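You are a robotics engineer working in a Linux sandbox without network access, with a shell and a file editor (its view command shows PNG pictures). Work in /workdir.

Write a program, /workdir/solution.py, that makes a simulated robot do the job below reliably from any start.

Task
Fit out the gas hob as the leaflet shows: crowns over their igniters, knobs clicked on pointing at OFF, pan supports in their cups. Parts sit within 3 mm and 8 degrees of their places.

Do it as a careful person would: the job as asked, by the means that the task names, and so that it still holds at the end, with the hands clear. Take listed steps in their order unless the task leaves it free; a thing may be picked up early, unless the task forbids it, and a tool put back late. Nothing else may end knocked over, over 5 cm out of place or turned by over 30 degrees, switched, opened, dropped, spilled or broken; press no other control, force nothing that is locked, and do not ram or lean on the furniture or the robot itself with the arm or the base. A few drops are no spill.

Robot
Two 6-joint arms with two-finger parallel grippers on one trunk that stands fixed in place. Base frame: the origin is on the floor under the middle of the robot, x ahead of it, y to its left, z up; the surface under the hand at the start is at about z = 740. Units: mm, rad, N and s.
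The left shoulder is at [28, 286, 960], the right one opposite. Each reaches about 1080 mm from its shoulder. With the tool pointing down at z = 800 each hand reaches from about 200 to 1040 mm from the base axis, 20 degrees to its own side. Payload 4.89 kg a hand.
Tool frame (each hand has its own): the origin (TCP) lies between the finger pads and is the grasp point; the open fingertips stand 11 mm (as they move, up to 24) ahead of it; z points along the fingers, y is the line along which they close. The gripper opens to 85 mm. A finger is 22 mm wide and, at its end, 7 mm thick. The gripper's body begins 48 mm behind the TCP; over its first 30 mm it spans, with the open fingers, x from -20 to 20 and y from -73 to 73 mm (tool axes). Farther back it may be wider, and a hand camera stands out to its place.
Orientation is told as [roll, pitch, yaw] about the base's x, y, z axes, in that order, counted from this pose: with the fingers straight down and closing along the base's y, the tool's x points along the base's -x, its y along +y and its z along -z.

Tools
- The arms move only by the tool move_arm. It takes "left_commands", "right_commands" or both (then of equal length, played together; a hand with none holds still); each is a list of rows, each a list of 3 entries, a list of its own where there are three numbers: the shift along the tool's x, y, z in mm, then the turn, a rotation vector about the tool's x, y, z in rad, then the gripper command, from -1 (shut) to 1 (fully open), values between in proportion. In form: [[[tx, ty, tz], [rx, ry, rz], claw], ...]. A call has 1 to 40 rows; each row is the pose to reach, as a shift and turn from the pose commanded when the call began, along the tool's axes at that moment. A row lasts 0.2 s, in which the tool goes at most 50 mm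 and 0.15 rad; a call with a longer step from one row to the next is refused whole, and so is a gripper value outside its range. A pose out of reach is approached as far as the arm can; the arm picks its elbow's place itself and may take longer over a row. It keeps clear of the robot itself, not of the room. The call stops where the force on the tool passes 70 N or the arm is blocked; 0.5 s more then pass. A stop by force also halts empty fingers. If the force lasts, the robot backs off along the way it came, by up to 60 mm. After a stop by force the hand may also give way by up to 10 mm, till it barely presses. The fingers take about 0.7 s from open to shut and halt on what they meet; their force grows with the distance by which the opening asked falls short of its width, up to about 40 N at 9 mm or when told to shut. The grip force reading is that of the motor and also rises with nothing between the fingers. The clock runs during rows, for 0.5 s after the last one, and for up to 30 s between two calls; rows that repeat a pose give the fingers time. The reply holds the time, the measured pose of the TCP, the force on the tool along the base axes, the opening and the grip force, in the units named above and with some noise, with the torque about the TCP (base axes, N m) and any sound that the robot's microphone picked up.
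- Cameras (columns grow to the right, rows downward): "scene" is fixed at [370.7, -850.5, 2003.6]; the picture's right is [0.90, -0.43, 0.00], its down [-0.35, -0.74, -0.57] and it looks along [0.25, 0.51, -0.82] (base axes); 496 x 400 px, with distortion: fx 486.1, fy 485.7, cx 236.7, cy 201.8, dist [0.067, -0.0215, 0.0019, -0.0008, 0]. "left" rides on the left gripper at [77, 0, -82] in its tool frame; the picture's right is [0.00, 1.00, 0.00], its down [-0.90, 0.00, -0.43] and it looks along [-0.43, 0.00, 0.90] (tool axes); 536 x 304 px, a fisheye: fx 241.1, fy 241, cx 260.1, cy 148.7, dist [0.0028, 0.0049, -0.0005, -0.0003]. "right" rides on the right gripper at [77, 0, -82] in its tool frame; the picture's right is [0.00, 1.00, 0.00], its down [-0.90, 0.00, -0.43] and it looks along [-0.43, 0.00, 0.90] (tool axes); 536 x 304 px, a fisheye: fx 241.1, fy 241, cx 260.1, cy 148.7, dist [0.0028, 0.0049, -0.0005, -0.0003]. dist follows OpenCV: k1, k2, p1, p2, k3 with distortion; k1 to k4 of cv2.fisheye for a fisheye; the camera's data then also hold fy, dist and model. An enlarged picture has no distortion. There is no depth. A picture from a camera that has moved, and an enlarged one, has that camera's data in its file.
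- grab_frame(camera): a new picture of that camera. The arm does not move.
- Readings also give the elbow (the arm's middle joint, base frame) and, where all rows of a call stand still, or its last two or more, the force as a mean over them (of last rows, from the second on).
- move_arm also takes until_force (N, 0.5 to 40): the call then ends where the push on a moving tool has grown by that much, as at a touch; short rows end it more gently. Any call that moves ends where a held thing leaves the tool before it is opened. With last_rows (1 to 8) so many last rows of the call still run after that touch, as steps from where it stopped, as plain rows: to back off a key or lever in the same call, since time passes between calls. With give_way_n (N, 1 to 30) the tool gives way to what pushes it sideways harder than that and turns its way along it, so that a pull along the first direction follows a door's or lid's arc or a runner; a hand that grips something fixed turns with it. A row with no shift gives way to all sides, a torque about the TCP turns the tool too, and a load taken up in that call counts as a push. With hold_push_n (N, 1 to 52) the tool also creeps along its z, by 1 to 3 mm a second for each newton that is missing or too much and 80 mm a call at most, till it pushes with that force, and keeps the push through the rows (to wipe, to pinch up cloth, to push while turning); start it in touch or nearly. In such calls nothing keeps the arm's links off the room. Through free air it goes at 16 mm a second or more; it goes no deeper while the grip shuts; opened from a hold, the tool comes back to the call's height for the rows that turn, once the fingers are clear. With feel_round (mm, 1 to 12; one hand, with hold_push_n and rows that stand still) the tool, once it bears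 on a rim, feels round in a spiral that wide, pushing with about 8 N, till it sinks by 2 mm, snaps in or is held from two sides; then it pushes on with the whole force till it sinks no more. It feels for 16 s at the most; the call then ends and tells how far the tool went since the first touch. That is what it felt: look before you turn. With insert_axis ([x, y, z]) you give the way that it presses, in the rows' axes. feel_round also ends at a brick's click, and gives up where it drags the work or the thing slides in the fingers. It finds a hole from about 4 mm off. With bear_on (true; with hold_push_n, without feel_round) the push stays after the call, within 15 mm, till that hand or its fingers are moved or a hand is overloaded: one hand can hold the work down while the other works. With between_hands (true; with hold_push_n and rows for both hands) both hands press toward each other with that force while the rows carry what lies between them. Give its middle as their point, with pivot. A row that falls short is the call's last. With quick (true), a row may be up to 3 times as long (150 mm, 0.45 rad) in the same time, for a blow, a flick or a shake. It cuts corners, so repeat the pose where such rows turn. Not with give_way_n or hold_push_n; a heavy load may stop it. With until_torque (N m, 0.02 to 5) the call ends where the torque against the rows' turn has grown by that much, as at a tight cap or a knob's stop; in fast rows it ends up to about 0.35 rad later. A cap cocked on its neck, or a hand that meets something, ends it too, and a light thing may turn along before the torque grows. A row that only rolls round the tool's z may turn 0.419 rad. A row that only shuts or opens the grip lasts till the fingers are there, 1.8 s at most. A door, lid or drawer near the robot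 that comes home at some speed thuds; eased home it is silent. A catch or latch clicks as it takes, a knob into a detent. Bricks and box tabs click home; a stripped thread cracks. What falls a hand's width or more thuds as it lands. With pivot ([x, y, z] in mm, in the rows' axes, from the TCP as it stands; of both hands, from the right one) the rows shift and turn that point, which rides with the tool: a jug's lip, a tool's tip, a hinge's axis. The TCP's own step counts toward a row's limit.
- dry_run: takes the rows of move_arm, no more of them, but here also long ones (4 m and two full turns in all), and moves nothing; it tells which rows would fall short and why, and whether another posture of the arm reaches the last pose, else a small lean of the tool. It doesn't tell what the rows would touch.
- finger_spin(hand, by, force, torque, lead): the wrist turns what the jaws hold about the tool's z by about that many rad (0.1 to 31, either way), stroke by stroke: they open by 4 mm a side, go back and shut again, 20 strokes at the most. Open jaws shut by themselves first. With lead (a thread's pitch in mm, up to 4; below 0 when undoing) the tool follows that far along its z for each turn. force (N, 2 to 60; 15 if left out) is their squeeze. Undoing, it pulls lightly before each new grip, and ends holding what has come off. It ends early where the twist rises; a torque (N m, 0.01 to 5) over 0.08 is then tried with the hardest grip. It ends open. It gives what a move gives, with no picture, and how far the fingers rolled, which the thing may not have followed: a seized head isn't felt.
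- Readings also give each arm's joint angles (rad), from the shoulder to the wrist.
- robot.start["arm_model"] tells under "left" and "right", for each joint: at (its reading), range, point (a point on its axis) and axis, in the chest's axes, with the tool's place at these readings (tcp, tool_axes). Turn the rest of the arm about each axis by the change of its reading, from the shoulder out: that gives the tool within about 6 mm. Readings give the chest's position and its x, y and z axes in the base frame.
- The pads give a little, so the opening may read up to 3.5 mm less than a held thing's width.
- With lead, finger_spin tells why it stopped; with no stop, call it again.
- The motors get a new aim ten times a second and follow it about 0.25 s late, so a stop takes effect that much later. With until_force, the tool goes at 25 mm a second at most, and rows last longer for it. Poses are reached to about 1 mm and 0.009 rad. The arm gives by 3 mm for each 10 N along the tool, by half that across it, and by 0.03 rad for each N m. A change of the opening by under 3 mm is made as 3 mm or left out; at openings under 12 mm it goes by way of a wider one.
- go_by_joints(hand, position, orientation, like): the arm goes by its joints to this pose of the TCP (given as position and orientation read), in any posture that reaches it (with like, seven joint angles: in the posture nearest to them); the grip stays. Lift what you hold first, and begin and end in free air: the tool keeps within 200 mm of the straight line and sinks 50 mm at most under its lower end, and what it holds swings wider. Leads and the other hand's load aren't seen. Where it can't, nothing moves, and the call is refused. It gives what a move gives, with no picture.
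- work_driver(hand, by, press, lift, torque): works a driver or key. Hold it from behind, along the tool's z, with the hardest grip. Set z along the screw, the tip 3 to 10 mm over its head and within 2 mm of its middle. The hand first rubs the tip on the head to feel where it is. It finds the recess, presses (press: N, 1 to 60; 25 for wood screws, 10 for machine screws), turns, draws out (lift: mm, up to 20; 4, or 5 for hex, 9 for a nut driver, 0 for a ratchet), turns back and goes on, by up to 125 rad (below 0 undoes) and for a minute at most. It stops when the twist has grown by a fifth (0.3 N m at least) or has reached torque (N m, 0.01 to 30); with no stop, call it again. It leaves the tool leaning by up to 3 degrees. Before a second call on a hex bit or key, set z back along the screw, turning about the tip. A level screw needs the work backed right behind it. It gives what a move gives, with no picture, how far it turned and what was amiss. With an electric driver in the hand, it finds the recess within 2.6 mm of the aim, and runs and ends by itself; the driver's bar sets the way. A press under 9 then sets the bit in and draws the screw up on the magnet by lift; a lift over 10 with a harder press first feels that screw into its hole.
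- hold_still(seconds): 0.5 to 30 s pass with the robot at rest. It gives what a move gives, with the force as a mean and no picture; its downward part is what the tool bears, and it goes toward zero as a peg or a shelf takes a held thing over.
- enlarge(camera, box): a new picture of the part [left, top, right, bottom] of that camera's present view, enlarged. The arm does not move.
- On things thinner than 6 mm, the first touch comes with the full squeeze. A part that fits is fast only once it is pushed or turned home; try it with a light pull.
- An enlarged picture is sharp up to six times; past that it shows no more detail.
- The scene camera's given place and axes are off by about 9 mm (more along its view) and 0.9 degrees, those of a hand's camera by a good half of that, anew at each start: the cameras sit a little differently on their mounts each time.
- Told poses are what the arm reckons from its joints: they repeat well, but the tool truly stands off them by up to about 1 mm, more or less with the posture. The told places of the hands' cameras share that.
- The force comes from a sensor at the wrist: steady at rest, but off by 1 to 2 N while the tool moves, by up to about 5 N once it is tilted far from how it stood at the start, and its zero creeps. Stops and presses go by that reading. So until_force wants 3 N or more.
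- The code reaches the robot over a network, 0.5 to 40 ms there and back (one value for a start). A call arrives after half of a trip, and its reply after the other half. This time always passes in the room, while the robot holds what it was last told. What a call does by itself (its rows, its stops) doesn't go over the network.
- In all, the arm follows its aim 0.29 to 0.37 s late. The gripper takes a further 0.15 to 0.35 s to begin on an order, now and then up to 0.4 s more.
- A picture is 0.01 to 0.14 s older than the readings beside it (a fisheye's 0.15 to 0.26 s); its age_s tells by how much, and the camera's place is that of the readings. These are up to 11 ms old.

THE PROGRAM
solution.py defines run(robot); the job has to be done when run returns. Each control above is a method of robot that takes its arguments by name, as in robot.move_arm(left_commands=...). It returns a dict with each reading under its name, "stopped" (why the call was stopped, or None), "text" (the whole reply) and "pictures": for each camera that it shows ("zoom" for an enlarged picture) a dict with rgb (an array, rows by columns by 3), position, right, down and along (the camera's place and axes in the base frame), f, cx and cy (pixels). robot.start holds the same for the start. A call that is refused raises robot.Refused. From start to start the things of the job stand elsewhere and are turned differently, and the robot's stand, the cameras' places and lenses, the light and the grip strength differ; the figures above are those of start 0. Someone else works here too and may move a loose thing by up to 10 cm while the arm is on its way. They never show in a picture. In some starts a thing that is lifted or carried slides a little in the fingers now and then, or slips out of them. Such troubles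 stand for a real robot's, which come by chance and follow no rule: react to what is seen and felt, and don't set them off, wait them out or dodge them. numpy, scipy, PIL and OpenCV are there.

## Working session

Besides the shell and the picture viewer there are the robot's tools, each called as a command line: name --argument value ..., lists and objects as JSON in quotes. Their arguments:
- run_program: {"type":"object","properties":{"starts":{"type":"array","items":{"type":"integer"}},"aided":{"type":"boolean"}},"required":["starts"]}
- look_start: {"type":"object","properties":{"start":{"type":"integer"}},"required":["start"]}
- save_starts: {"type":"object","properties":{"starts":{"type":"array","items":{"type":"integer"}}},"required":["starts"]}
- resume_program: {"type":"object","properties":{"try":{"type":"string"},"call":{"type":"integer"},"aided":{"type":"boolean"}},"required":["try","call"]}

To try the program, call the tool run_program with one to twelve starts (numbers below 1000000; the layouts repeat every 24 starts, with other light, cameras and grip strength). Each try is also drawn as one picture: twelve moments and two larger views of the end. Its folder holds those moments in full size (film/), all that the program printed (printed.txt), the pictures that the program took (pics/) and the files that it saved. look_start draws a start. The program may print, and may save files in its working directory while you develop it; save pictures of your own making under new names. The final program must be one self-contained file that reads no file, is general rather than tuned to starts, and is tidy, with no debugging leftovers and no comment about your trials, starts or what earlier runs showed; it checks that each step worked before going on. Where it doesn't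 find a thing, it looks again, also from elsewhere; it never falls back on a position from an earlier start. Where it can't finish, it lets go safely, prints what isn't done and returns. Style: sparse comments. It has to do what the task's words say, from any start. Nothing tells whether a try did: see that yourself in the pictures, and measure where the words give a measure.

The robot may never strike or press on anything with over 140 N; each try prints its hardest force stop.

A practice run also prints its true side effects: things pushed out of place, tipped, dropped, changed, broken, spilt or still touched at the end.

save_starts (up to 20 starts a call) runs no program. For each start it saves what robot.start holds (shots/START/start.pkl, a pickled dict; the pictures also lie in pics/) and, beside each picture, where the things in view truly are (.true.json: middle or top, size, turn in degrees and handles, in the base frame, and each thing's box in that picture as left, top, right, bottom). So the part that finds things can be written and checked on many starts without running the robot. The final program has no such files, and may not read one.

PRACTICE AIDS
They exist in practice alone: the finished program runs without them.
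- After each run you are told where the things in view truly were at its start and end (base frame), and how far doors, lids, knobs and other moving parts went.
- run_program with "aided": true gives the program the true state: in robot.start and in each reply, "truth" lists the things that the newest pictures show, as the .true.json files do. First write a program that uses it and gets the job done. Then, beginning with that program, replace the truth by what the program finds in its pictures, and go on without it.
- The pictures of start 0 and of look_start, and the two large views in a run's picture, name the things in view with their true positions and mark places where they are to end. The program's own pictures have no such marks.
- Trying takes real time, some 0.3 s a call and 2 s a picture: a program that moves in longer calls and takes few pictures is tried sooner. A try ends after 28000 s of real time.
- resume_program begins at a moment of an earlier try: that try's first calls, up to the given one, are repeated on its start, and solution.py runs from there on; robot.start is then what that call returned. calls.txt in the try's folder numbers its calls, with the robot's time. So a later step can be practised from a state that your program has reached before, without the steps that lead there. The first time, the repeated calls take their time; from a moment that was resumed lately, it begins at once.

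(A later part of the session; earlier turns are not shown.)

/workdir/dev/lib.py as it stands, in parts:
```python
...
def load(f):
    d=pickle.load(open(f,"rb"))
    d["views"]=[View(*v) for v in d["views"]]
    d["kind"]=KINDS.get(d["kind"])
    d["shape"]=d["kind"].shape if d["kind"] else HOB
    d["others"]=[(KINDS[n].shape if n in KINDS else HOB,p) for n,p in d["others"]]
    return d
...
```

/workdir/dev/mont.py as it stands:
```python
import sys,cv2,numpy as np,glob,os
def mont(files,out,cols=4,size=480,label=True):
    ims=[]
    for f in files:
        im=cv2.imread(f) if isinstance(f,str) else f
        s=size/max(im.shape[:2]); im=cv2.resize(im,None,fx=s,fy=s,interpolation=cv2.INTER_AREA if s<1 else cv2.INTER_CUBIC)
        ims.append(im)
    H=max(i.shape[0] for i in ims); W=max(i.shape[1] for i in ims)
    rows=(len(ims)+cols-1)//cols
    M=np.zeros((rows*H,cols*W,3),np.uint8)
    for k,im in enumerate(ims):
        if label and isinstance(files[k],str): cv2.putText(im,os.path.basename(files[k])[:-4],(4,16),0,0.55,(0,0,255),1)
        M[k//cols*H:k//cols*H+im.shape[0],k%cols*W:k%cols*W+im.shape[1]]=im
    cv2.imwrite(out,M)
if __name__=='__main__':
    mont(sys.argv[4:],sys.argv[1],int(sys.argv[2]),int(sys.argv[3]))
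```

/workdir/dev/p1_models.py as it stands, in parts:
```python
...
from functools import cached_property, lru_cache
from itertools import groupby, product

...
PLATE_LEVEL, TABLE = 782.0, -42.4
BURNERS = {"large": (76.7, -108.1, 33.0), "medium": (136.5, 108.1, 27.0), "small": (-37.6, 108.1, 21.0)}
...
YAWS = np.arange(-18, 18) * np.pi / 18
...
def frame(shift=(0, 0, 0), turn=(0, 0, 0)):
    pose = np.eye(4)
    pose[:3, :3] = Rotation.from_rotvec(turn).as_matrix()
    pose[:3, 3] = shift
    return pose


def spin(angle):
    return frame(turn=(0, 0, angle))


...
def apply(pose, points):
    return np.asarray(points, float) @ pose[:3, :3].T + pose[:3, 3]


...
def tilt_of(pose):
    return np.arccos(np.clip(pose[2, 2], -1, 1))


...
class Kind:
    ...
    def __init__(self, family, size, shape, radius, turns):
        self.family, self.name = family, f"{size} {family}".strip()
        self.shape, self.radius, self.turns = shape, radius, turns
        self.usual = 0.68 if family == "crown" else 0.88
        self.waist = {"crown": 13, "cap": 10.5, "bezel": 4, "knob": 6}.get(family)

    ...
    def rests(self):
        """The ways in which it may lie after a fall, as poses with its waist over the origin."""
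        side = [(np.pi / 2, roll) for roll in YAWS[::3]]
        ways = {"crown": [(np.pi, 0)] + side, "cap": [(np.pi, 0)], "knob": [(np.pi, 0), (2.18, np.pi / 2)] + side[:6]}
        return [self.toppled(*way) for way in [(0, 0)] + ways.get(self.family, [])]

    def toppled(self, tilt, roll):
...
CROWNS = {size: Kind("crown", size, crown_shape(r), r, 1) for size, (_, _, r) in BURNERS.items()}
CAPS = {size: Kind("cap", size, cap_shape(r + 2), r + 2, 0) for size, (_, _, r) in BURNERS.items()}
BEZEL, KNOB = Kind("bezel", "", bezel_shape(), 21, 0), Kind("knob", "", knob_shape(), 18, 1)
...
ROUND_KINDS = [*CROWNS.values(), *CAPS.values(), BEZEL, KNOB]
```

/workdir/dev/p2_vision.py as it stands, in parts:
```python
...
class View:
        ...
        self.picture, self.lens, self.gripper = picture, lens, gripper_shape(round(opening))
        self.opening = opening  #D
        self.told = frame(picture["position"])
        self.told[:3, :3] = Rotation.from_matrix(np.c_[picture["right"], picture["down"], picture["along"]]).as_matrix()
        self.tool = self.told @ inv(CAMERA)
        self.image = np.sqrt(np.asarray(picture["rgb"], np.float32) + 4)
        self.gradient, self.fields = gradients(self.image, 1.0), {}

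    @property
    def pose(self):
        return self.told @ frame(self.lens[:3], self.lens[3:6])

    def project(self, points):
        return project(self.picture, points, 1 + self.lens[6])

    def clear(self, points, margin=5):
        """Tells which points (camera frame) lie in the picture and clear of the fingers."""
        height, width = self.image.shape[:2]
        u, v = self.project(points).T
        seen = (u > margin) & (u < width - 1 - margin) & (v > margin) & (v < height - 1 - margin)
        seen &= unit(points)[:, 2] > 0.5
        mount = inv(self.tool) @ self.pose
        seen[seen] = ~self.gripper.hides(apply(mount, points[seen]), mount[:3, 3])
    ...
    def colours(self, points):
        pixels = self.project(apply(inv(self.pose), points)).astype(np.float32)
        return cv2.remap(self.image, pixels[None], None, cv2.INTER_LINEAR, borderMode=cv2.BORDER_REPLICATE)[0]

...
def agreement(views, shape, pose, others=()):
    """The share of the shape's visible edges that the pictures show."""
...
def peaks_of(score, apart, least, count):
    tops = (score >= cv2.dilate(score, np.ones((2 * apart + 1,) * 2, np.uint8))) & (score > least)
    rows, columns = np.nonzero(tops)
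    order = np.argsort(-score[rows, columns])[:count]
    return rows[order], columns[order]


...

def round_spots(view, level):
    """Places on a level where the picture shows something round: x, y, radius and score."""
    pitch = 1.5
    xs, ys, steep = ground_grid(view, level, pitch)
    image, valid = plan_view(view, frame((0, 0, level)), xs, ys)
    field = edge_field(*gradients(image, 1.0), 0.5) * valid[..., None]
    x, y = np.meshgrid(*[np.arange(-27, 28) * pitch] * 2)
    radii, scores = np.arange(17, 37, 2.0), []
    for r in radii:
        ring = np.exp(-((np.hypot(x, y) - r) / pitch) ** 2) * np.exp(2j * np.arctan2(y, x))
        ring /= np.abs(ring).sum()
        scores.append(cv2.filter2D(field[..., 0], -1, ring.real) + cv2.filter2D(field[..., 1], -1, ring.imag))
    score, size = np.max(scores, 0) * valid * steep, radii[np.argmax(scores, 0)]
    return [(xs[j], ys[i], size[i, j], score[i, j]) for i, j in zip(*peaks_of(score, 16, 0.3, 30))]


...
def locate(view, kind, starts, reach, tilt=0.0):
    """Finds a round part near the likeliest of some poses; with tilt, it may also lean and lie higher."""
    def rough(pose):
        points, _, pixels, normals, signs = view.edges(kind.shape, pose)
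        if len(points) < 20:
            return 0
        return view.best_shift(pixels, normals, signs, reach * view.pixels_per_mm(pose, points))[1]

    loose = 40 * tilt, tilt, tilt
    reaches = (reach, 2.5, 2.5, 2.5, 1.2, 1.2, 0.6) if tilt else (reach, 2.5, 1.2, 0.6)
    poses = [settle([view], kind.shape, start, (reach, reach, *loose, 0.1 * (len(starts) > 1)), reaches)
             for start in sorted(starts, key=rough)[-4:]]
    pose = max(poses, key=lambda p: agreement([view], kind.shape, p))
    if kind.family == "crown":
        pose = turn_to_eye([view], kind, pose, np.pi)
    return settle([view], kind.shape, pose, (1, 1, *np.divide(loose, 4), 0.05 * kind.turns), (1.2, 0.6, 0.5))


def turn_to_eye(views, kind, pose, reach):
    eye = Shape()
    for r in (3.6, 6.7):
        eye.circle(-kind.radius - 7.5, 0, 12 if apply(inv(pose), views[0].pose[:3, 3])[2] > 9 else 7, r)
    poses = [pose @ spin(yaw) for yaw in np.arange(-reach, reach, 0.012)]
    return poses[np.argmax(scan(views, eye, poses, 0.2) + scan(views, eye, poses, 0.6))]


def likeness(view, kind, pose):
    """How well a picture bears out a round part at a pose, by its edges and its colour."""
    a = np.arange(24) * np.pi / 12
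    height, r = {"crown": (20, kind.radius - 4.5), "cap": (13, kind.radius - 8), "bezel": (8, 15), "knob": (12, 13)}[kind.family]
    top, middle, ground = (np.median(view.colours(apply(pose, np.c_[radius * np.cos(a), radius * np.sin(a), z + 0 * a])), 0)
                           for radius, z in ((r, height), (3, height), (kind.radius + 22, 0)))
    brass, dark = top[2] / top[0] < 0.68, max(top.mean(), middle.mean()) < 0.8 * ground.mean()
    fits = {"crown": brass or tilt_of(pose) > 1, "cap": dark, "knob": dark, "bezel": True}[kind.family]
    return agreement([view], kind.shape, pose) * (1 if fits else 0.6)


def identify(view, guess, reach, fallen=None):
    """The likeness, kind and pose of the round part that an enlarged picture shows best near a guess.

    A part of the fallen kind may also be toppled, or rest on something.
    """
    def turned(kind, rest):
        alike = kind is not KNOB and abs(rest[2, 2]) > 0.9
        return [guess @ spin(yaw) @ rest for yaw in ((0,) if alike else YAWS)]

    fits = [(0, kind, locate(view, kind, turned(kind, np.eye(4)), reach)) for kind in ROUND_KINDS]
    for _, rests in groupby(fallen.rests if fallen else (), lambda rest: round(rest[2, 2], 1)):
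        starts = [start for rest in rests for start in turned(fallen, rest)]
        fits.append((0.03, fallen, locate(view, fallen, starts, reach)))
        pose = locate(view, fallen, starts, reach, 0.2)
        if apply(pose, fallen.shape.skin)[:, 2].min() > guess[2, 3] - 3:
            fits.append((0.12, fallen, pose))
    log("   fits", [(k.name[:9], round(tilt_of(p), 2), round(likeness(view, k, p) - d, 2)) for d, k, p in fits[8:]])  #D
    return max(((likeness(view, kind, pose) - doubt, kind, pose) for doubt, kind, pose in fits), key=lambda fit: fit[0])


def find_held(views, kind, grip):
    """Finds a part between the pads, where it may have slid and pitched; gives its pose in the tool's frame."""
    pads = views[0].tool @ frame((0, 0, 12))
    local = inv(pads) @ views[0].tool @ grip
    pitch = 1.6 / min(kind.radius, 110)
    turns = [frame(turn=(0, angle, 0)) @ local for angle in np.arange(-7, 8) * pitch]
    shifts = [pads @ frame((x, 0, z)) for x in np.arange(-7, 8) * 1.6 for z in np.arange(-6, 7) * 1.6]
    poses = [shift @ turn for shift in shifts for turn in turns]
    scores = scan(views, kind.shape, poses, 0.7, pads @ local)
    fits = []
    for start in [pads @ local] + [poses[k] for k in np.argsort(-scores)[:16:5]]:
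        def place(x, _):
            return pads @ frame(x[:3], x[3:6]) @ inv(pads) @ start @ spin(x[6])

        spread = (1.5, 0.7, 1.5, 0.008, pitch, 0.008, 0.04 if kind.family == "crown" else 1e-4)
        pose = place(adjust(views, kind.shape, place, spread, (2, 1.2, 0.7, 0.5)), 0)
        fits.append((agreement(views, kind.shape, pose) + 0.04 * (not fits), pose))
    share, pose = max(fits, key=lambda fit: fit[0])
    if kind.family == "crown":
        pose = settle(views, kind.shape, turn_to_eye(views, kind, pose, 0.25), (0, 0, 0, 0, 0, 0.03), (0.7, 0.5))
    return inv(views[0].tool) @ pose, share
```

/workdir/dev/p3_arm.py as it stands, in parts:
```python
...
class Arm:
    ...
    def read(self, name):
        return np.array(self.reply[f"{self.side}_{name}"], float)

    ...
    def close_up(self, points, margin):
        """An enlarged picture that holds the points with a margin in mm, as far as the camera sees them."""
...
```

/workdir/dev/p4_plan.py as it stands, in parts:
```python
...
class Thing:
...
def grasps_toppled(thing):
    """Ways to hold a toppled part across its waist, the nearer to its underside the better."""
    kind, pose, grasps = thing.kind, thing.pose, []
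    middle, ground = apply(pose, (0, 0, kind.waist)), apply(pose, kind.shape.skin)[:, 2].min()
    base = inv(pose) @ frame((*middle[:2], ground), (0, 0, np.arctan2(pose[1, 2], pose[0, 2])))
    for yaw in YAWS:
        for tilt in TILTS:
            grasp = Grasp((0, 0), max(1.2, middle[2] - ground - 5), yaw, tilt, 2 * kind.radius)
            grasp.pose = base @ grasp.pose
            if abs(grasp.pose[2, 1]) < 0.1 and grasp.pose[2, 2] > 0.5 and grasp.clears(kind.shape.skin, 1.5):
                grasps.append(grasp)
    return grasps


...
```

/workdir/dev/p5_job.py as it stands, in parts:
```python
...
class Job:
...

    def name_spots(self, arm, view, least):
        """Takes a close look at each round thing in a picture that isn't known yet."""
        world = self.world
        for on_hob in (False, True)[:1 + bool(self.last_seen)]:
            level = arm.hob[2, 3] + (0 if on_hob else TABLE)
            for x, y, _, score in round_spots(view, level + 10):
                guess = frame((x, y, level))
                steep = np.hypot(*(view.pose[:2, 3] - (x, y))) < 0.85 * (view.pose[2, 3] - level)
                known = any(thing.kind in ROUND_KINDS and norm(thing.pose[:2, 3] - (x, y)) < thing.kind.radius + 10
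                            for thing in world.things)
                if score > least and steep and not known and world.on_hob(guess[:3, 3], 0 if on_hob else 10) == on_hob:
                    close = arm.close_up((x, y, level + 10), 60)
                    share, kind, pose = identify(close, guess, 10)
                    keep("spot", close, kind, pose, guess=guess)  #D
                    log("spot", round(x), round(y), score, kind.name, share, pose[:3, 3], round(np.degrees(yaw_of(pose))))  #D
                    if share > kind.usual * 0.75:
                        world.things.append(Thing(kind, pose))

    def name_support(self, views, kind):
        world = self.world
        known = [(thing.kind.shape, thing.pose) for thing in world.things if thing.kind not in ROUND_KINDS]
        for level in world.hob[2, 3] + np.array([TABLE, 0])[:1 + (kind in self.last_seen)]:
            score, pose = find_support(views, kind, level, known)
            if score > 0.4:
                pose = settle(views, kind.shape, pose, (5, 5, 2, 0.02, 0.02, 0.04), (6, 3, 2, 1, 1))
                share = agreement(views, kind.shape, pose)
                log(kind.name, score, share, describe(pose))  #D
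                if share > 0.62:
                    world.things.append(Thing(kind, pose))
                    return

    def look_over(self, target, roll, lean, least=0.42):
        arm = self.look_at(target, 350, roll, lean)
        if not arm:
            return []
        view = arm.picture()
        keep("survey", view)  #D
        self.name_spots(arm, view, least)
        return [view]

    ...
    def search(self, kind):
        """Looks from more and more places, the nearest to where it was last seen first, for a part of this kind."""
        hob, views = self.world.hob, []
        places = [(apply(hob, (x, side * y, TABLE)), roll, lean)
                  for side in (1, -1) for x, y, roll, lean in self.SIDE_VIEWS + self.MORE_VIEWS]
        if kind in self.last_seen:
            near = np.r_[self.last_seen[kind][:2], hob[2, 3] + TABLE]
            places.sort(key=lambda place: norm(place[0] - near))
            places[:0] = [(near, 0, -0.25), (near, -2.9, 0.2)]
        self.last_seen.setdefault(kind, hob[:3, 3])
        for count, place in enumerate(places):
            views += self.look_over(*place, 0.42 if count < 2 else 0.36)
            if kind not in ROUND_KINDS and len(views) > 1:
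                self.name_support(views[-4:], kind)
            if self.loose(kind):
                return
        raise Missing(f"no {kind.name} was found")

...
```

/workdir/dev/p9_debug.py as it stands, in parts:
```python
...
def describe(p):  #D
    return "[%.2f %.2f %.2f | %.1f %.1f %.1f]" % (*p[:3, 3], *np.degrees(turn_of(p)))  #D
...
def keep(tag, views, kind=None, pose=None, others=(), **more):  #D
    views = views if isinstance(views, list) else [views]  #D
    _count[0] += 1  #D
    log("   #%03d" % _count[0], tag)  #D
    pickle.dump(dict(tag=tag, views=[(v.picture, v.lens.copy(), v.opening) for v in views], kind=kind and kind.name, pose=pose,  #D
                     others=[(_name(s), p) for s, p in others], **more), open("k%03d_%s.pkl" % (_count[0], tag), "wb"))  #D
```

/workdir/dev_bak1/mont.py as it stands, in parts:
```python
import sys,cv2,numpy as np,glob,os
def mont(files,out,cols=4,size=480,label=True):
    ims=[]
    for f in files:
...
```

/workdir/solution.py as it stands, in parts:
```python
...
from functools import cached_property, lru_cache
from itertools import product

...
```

View /workdir/v/a.png

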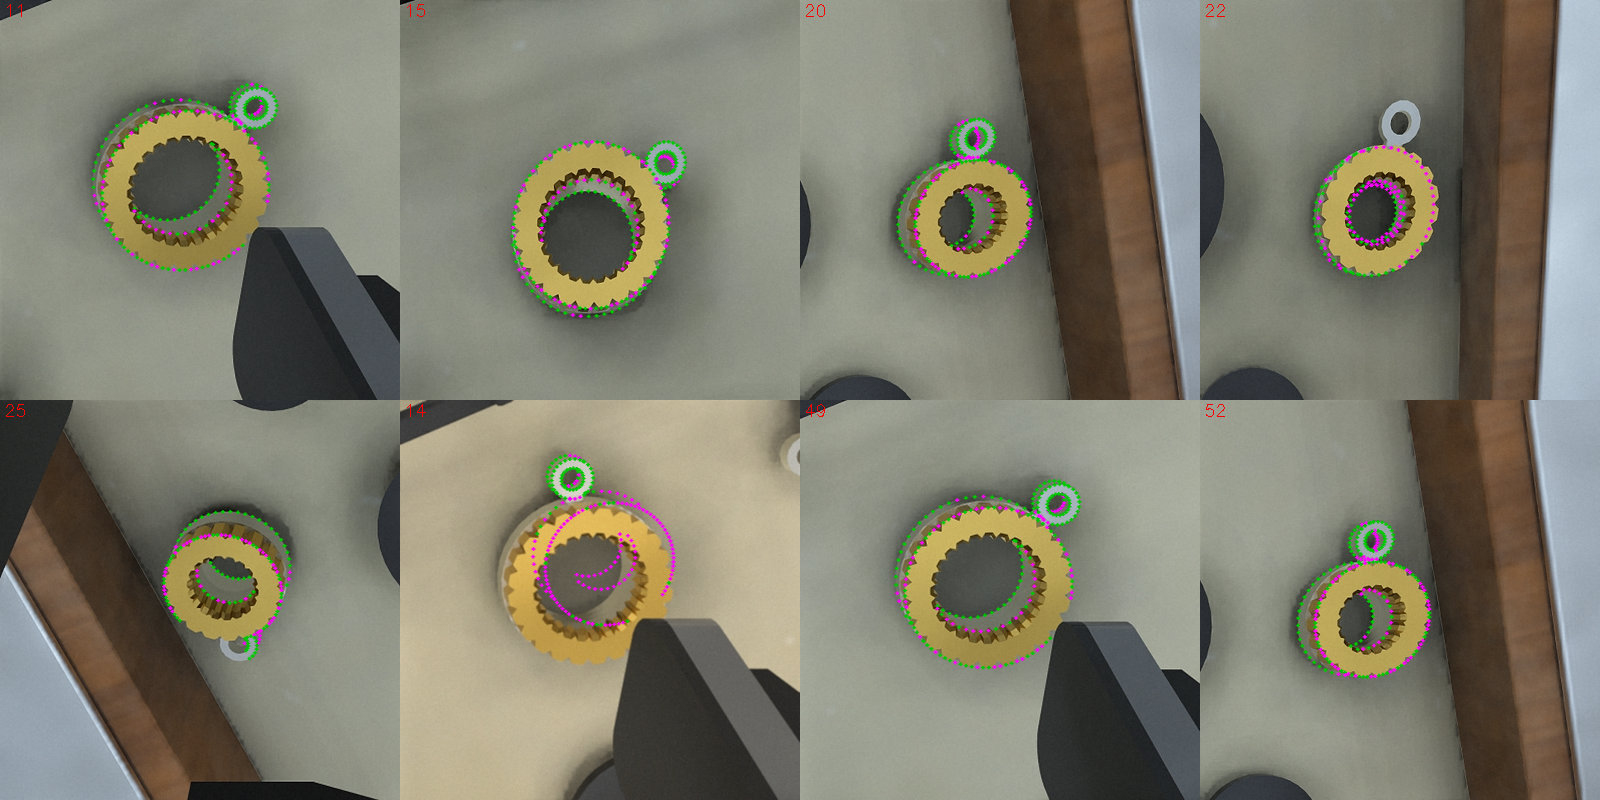

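```bash
cd /workdir; cat > dev/t1.py <<'E'
exec(open("/workdir/dev/lib.py").read())
import collections
R=collections.defaultdict(list)
for d in sorted(glob.glob("/workdir/runs/01[1458]_*")+glob.glob("/workdir/runs/020_*")):
    for f in glob.glob(d+"/k*_spot.pkl"):
        D=load(f); v=D["views"][0]; kind=D["kind"]; pose=D["pose"]
        if agreement([v],kind.shape,pose)<0.6: continue
        a = np.arange(24) * np.pi / 12
        height, r = {"crown": (20, kind.radius - 4.5), "cap": (13, kind.radius - 8), "bezel": (8, 15), "knob": (12, 13)}[kind.family]
        top, middle, ground = (np.median(v.colours(apply(pose, np.c_[radius * np.cos(a), radius * np.sin(a), z + 0 * a])), 0) for radius, z in ((r, height), (3, height), (kind.radius + 22, 0)))
        R[kind.family].append((top[2]/top[0], top[2]/top[0]/(ground[2]/ground[0]), (top[1]-top[2])/top[0], (top[1]-top[2])/top[0]-(ground[1]-ground[2])/ground[0], max(top.mean(),middle.mean())/ground.mean()))
for k,v in R.items():
    print(k,len(v)); print(np.percentile(v,[0,3,50,97,100],axis=0).T)
E
python3 dev/t1.py
```

```text
crown 119
[[0.571 0.577 0.658 0.697 0.702]
 [0.654 0.677 0.718 0.733 0.749]
 [0.243 0.245 0.262 0.303 0.304]
 [0.168 0.172 0.194 0.214 0.217]
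 [0.749 0.782 1.006 1.071 1.118]]
knob 75
[[ 0.886  0.912  0.985  1.083  1.095]
 [ 0.999  1.029  1.106  1.141  1.146]
 [-0.061 -0.043  0.002  0.053  0.09 ]
 [-0.112 -0.105 -0.079 -0.013 -0.004]
 [ 0.484  0.487  0.582  0.744  0.777]]
bezel 74
[[ 0.615  0.625  0.914  1.058  1.066]
 [ 0.739  0.749  1.052  1.151  1.156]
 [-0.037 -0.036  0.048  0.205  0.216]
 [-0.1   -0.097 -0.048  0.098  0.105]
 [ 0.745  0.776  0.833  1.332  1.343]]
cap 88
[[ 0.896  0.902  1.028  1.082  1.092]
 [ 0.999  1.093  1.124  1.151  1.161]
 [-0.059 -0.055 -0.02   0.058  0.068]
 [-0.116 -0.105 -0.089 -0.06  -0.   ]
 [ 0.494  0.519  0.599  0.651  1.026]]
```

```bash
cd /workdir; python3 - <<'E'
def sub(f, a, b):
    s=open(f).read(); assert s.count(a)==1,(a,s.count(a)); open(f,"w").write(s.replace(a,b))
p1,p2,p3,p4,p5=[f"dev/{n}" for n in ("p1_models.py","p2_vision.py","p3_arm.py","p4_plan.py","p5_job.py")]
s=open(p2).read()
a=s.index("def likeness"); b=s.index("def find_held")
s=s[:a]+'''def likeness(view, kind, pose):
    """How well a picture bears out a round part at a pose, by its edges and its colour; about 1 for a full match."""
    def colours(radius, z):
        return view.colours(apply(pose, np.c_[radius * np.cos(YAWS), radius * np.sin(YAWS), z + 0 * YAWS]))

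    fits = True
    if kind.family == "crown":
        fits = tilt_of(pose) > 2.5 or np.mean(yellowness(colours(kind.radius - 4.5, 17)) > 0.17) > 0.4
    elif kind is not BEZEL:
        rim, middle, ground = (np.median(colours(kind.radius * share, kind.waist)) for share in (0.7, 0.3, 1.8))
        fits = max(rim, middle) < 0.88 * ground
    return agreement([view], kind.shape, pose) / kind.usual * (1 if fits else 0.6)


def identify(view, guess, fallen=None):
    """The kind and pose of the round part that an enlarged picture shows near a guess, if any.

    A part of the fallen kind may also be toppled, or rest on something.
    """
    def fit(kind, rests, tilt=0.0):
        yaws = YAWS if kind is KNOB or abs(rests[0][2, 2]) < 0.9 else YAWS[::12 if kind.turns else 36]
        pose = locate(view, kind, [guess @ spin(yaw) @ rest for rest in rests for yaw in yaws], 10, tilt)
        sunk = apply(pose, kind.shape.skin)[:, 2].min() < guess[2, 3] - 4
        doubt = (0.1 + 0.1 * (tilt_of(pose) > 1)) * bool(tilt) + sunk
        log("   fit", kind.name, tilt, tilt_of(pose), likeness(view, kind, pose) - doubt) if fallen is kind else 0  #D
        return likeness(view, kind, pose) - doubt, kind, pose

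    postures = fallen.rests if fallen else []
    fits = [fit(kind, [np.eye(4)]) for kind in ROUND_KINDS] + [fit(fallen, rests) for rests in postures[1:]]
    if max(share for share, _, _ in fits) < 0.75:
        fits += [fit(fallen, rests, 0.2) for rests in postures]
    share, kind, pose = max(fits, key=lambda item: item[0])
    keep("spot", view, kind, pose, guess=guess)  #D
    log("spot", guess[:2, 3], kind.name, share, describe(pose))  #D
    return (kind, pose) if share > 0.72 else None


'''+s[b:]
open(p2,"w").write(s)
sub(p2,'''    pose = max(poses, key=lambda p: agreement([view], kind.shape, p))
    if kind.family == "crown":
        pose = turn_to_eye([view], kind, pose, np.pi)
''','''    if kind.family == "crown":
        poses = [turn_to_eye([view], kind, pose, np.pi) for pose in poses]
    pose = max(poses, key=lambda p: agreement([view], kind.shape, p))
''')
sub(p2,'''def round_spots(view, level):
    """Places on a level where the picture shows something round: x, y, radius and score."""
''','''def yellowness(colours):
    return (colours[..., 1] - colours[..., 2]) / np.maximum(colours[..., 0], 4)


def round_spots(view, level):
    """Places on a level where the picture shows something round or made of brass, with their scores."""
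''')
sub(p2,'''    radii, scores = np.arange(17, 37, 2.0), []
    for r in radii:
''','''    scores = [np.minimum(2.5 * cv2.GaussianBlur((yellowness(image) > 0.23) * 1.0, (0, 0), 7) * valid, 0.9) ** 0.5 - 0.5]
    for r in np.arange(17, 37, 2.0):
''')
sub(p2,'''    score, size = np.max(scores, 0) * valid * steep, radii[np.argmax(scores, 0)]
    return [(xs[j], ys[i], size[i, j], score[i, j]) for i, j in zip(*peaks_of(score, 16, 0.3, 30))]
''','''    score = np.max(scores, 0) * valid * steep
    return [(xs[j], ys[i], score[i, j]) for i, j in zip(*peaks_of(score, 16, 0.3, 30))]
''')
sub(p2,'''    scores = [np.minimum(2.5 * cv2.GaussianBlur((yellowness(image) > 0.23) * 1.0, (0, 0), 7) * valid, 0.9) ** 0.5 - 0.5]
''','''    brass = cv2.GaussianBlur((yellowness(image) > 0.22) * valid * 1.0, (0, 0), 7)
    scores = [0.42 * np.tanh(brass / 0.08) + 0.02 * brass]
''')
sub(p1,'''        """The ways in which it may lie after a fall, as poses with its waist over the origin."""
        side = [(np.pi / 2, roll) for roll in YAWS[::3]]
        ways = {"crown": [(np.pi, 0)] + side, "cap": [(np.pi, 0)], "knob": [(np.pi, 0), (2.18, np.pi / 2)] + side[:6]}
        return [self.toppled(*way) for way in [(0, 0)] + ways.get(self.family, [])]
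''','''        """The ways in which it may lie after a fall, upright first; each is a list of poses, one for each roll."""
        over, side = (np.pi, [0]), (np.pi / 2, YAWS[::3])
        ways = {"crown": [over, side], "cap": [over], "knob": [over, side, (2.18, [np.pi / 2])]}.get(self.family, [])
        return [[self.toppled(tilt, roll) for roll in rolls] for tilt, rolls in [(0, [0])] + ways]
''')
sub(p1,"from itertools import groupby, product","from itertools import product")
s=open(p5).read()
a=s.index("    def name_spots"); b=s.index("    def name_support")
s=s[:a]+'''    def name_spots(self, arm, view, least, fallen):
        """Takes a close look at each round thing in a picture that isn't known yet."""
        world = self.world
        burners = apply(arm.hob, list(BURNERS.values()))[:, :2]
        for on_hob in (False, True)[:1 + bool(self.last_seen)]:
            level = arm.hob[2, 3] + (0 if on_hob else TABLE)
            for x, y, score in round_spots(view, level + 10):
                guess = frame((x, y, level))
                steep = np.hypot(*(view.pose[:2, 3] - (x, y))) < 0.85 * (view.pose[2, 3] - level)
                known = any(thing.kind in ROUND_KINDS and norm(thing.middle[:2] - (x, y)) < thing.kind.radius + 12
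                            for thing in world.things)
                if score > least and steep and not known and world.on_hob(guess[:3, 3], 0 if on_hob else 10) == on_hob:
                    bare_burner = norm(burners - (x, y), axis=1).min() < 8 and fallen in (BEZEL, KNOB)
                    found = identify(arm.close_up((x, y, level + 10), 60), guess, None if bare_burner else fallen)
                    if found:
                        world.things.append(Thing(*found))

'''+s[b:]
open(p5,"w").write(s)
sub(p5,'''    def look_over(self, target, roll, lean, least=0.42):
''','''    def look_over(self, target, roll, lean, least=0.44, fallen=None):
''')
sub(p5,"self.name_spots(arm, view, least)","self.name_spots(arm, view, least, fallen)")
sub(p5,"views += self.look_over(*place, 0.42 if count < 2 else 0.36)","views += self.look_over(*place, 0.4 if count < 2 else 0.36, kind if kind in ROUND_KINDS else None)")
sub(p4,'''    @property
    def toppled(self):
''','''    @property
    def middle(self):
        return apply(self.pose, (0, 0, self.kind.waist))

    @property
    def toppled(self):
''')
sub(p4,"middle, ground = apply(pose, (0, 0, kind.waist)), apply","middle, ground = thing.middle, apply")
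sub(p1,'"bezel": 4, "knob": 6}.get(family)','"bezel": 4, "knob": 6, "support": 35}[family]')
E
cat > dev/t2.py <<'E'
exec(open("/workdir/dev/lib.py").read())
last=[]
log=lambda *a: last.append(a); keep=lambda *a,**k: None
fs=sorted(glob.glob("/workdir/runs/020*/k*_lying.pkl"))+sorted(glob.glob("/workdir/runs/018*/k*_lying.pkl"))[:2]
for f in fs:
    d=load(f); v=d["views"][-1]
    kind=d["kind"]; c=apply(d["pose"],(0,0,kind.waist))
    sp=[s for s in round_spots(d["views"][0],d["level"]+TABLE+10) if np.hypot(s[0]-c[0],s[1]-c[1])<30]
    guess=frame((*(sp[0][:2] if sp else c[:2]+3),d["level"]+TABLE))
    t=time.time(); r=identify(v,guess,kind)
    print(f[-14:-10],kind.name,np.round(sp[:1],2),"->",last[-1][2],round(last[-1][3],2),last[-1][4],round(time.time()-t,1))
C=[("014_start4",51),("014_start4",59),("015_start14",14),("015_start16",11),("015_start16",22),("015_start16",25),("015_start16",79),("015_start16",40),("015_start16",44),("015_start16",47),("015_start16",77),("015_start9",40),("015_start9",46),("014_start6",16),("015_start10",11)]
for r,k in C:
    d=load(f"/workdir/runs/{r}/k{k:03d}_spot.pkl"); out=[]
    for kind in (CAPS["small"],CROWNS["small"],CROWNS["medium"],KNOB,BEZEL):
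        identify(d["views"][0],d["guess"],kind); out.append(f"{last[-1][2]} {last[-1][3]:.2f} {last[-1][4].split()[2]}")
    print(r,k,sorted(set(out)))
E
python3 dev/t2.py | sed 's/np.float64//g' | cut -c1-230
```

```text
k054 knob [[ 534.84 -545.56    0.78]] -> knob 1.14 [536.23 -544.37 768.07 | -76.1 163.1 -0.0] 1.6
k055 knob [[ 533.69 -544.34    0.78]] -> knob 0.95 [535.37 -543.78 768.07 | 146.9 -104.0 -0.0] 1.7
k056 knob [[ 535.98 -545.15    0.81]] -> knob 1.02 [535.58 -544.40 768.07 | -75.7 163.3 -0.0] 1.6
k057 medium crown [[536.27 572.9    0.81]] -> medium crown 0.91 [536.79 576.38 765.88 | 49.7 166.7 -24.9] 2.8
k058 medium crown [[535.75 572.5    0.92]] -> medium crown 1.11 [536.78 575.71 765.22 | 49.7 166.8 -24.7] 2.9
k059 medium crown [[538.72 583.41   0.64]] -> medium crown 0.36 [537.38 580.20 760.06 | -49.0 -173.2 -0.0] 3.1
k060 knob [[ 668.35 -544.56    0.71]] -> knob 0.95 [677.53 -547.83 761.79 | 70.3 -120.5 -62.9] 1.5
k061 knob [[ 669.48 -543.77    0.71]] -> knob 0.82 [676.67 -547.24 761.79 | 70.6 -120.3 -62.7] 1.6
k062 knob [[ 669.38 -543.43    0.72]] -> knob 0.89 [677.34 -547.95 761.79 | 69.7 -121.1 -63.2] 1.5
k063 small crown [[666.89 573.96   0.35]] -> small crown 1.3 [682.78 583.95 760.96 | -21.3 -94.4 64.2] 1.4
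k064 small crown [[678.18 584.58   0.4 ]] -> small crown 1.07 [683.06 583.56 760.95 | -26.8 -94.2 69.2] 1.3
k065 small crown [[670.38 580.69   0.43]] -> small crown 0.36 [664.90 575.24 760.95 | 79.5 81.6 109.8] 2.4
k043 knob [[576.01 573.01   0.69]] -> knob 0.83 [584.19 578.70 761.38 | 111.3 -64.1 -33.4] 1.5
k044 knob [[578.61 574.57   0.77]] -> knob 0.98 [584.14 577.99 761.38 | 111.3 -64.2 -33.5] 1.5
014_start4 51 ['medium cap 0.40 740.35', 'medium crown 0.47 781.55', 'small crown 0.51 771.68']
014_start4 59 ['knob 0.26 740.35', 'knob 0.56 758.20', 'medium crown 0.49 776.87', 'small crown 0.52 771.68']
015_start14 14 ['medium crown 1.04 740.84']
015_start16 11 ['medium crown 1.01 741.18']
015_start16 22 ['small crown 0.95 741.18']
015_start16 25 ['small crown 0.93 741.18']
015_start16 79 ['knob 0.53 757.80', 'medium crown 0.18 739.96', 'medium crown 0.35 776.48', 'small crown 0.31 760.85']
015_start16 40 ['small cap 0.40 782.36', 'small cap 0.51 779.63']
015_start16 44 ['knob 0.27 782.36', 'medium crown 0.33 802.36', 'small cap 0.28 796.36', 'small crown 0.41 810.34']
015_start16 47 ['small cap 0.48 782.36', 'small cap 0.57 781.98']
015_start16 77 ['knob 0.27 782.36', 'knob 0.28 800.20', 'medium crown 0.33 802.36', 'small crown 0.41 809.73']
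015_start9 40 ['small cap 0.72 740.88', 'small cap 0.96 754.88']
015_start9 46 ['small cap 0.43 740.88', 'small cap 0.98 754.88']
014_start6 16 ['large cap 0.96 740.95']
015_start10 11 ['small cap 0.94 740.36']
```

```bash
cd /workdir; ls dev runs | head -80; wc -l dev/p*.py; cat dev/build.sh
```

```text
dev:
base.py
build.sh
cal.pkl
core0.py
e1.py
e2.py
e3.py
fitpar.py
hobbody.py
hobs.pkl
lib.py
meas2.py
meas3.py
meas4.py
meas5.py
meas_hob.py
meas_hob2.py
mont.py
old_test.py
p1_models.py
p2_vision.py
p3_arm.py
p4_plan.py
p5_job.py
p9_debug.py
plan_test.py
rough.py
show.py
summ.py
t1.py
t2.py
t3.py
x1.py
x2.py
x3.py
xhob.npy
xhob2.npy

runs:
003_start1
004_start0
005_start0
006_start0
007_start0
007_start1
007_start12
007_start13
007_start15
007_start17
007_start18
007_start23
007_start3
007_start39
007_start5
007_start6
008_start0
009_start0
010_start0
011_start0
011_start1
011_start2
011_start3
012_start3
013_start3
014_start0
014_start12
014_start3
014_start4
014_start5
014_start6
015_start10
015_start11
015_start13
015_start14
015_start15
015_start16
015_start17
015_start18
015_start19
  352 dev/p1_models.py
  426 dev/p2_vision.py
  196 dev/p3_arm.py
  223 dev/p4_plan.py
  476 dev/p5_job.py
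   18 dev/p9_debug.py
   35 dev/plan_test.py
 1726 total
#!/bin/bash
cd /workdir
if [ "$1" = final ]; then cat dev/p[1-8]_*.py | grep -v '#D$' > solution.py; else cat dev/p[1-9]_*.py > solution.py; fi
python3 -m py_compile solution.py && wc -l solution.py
```

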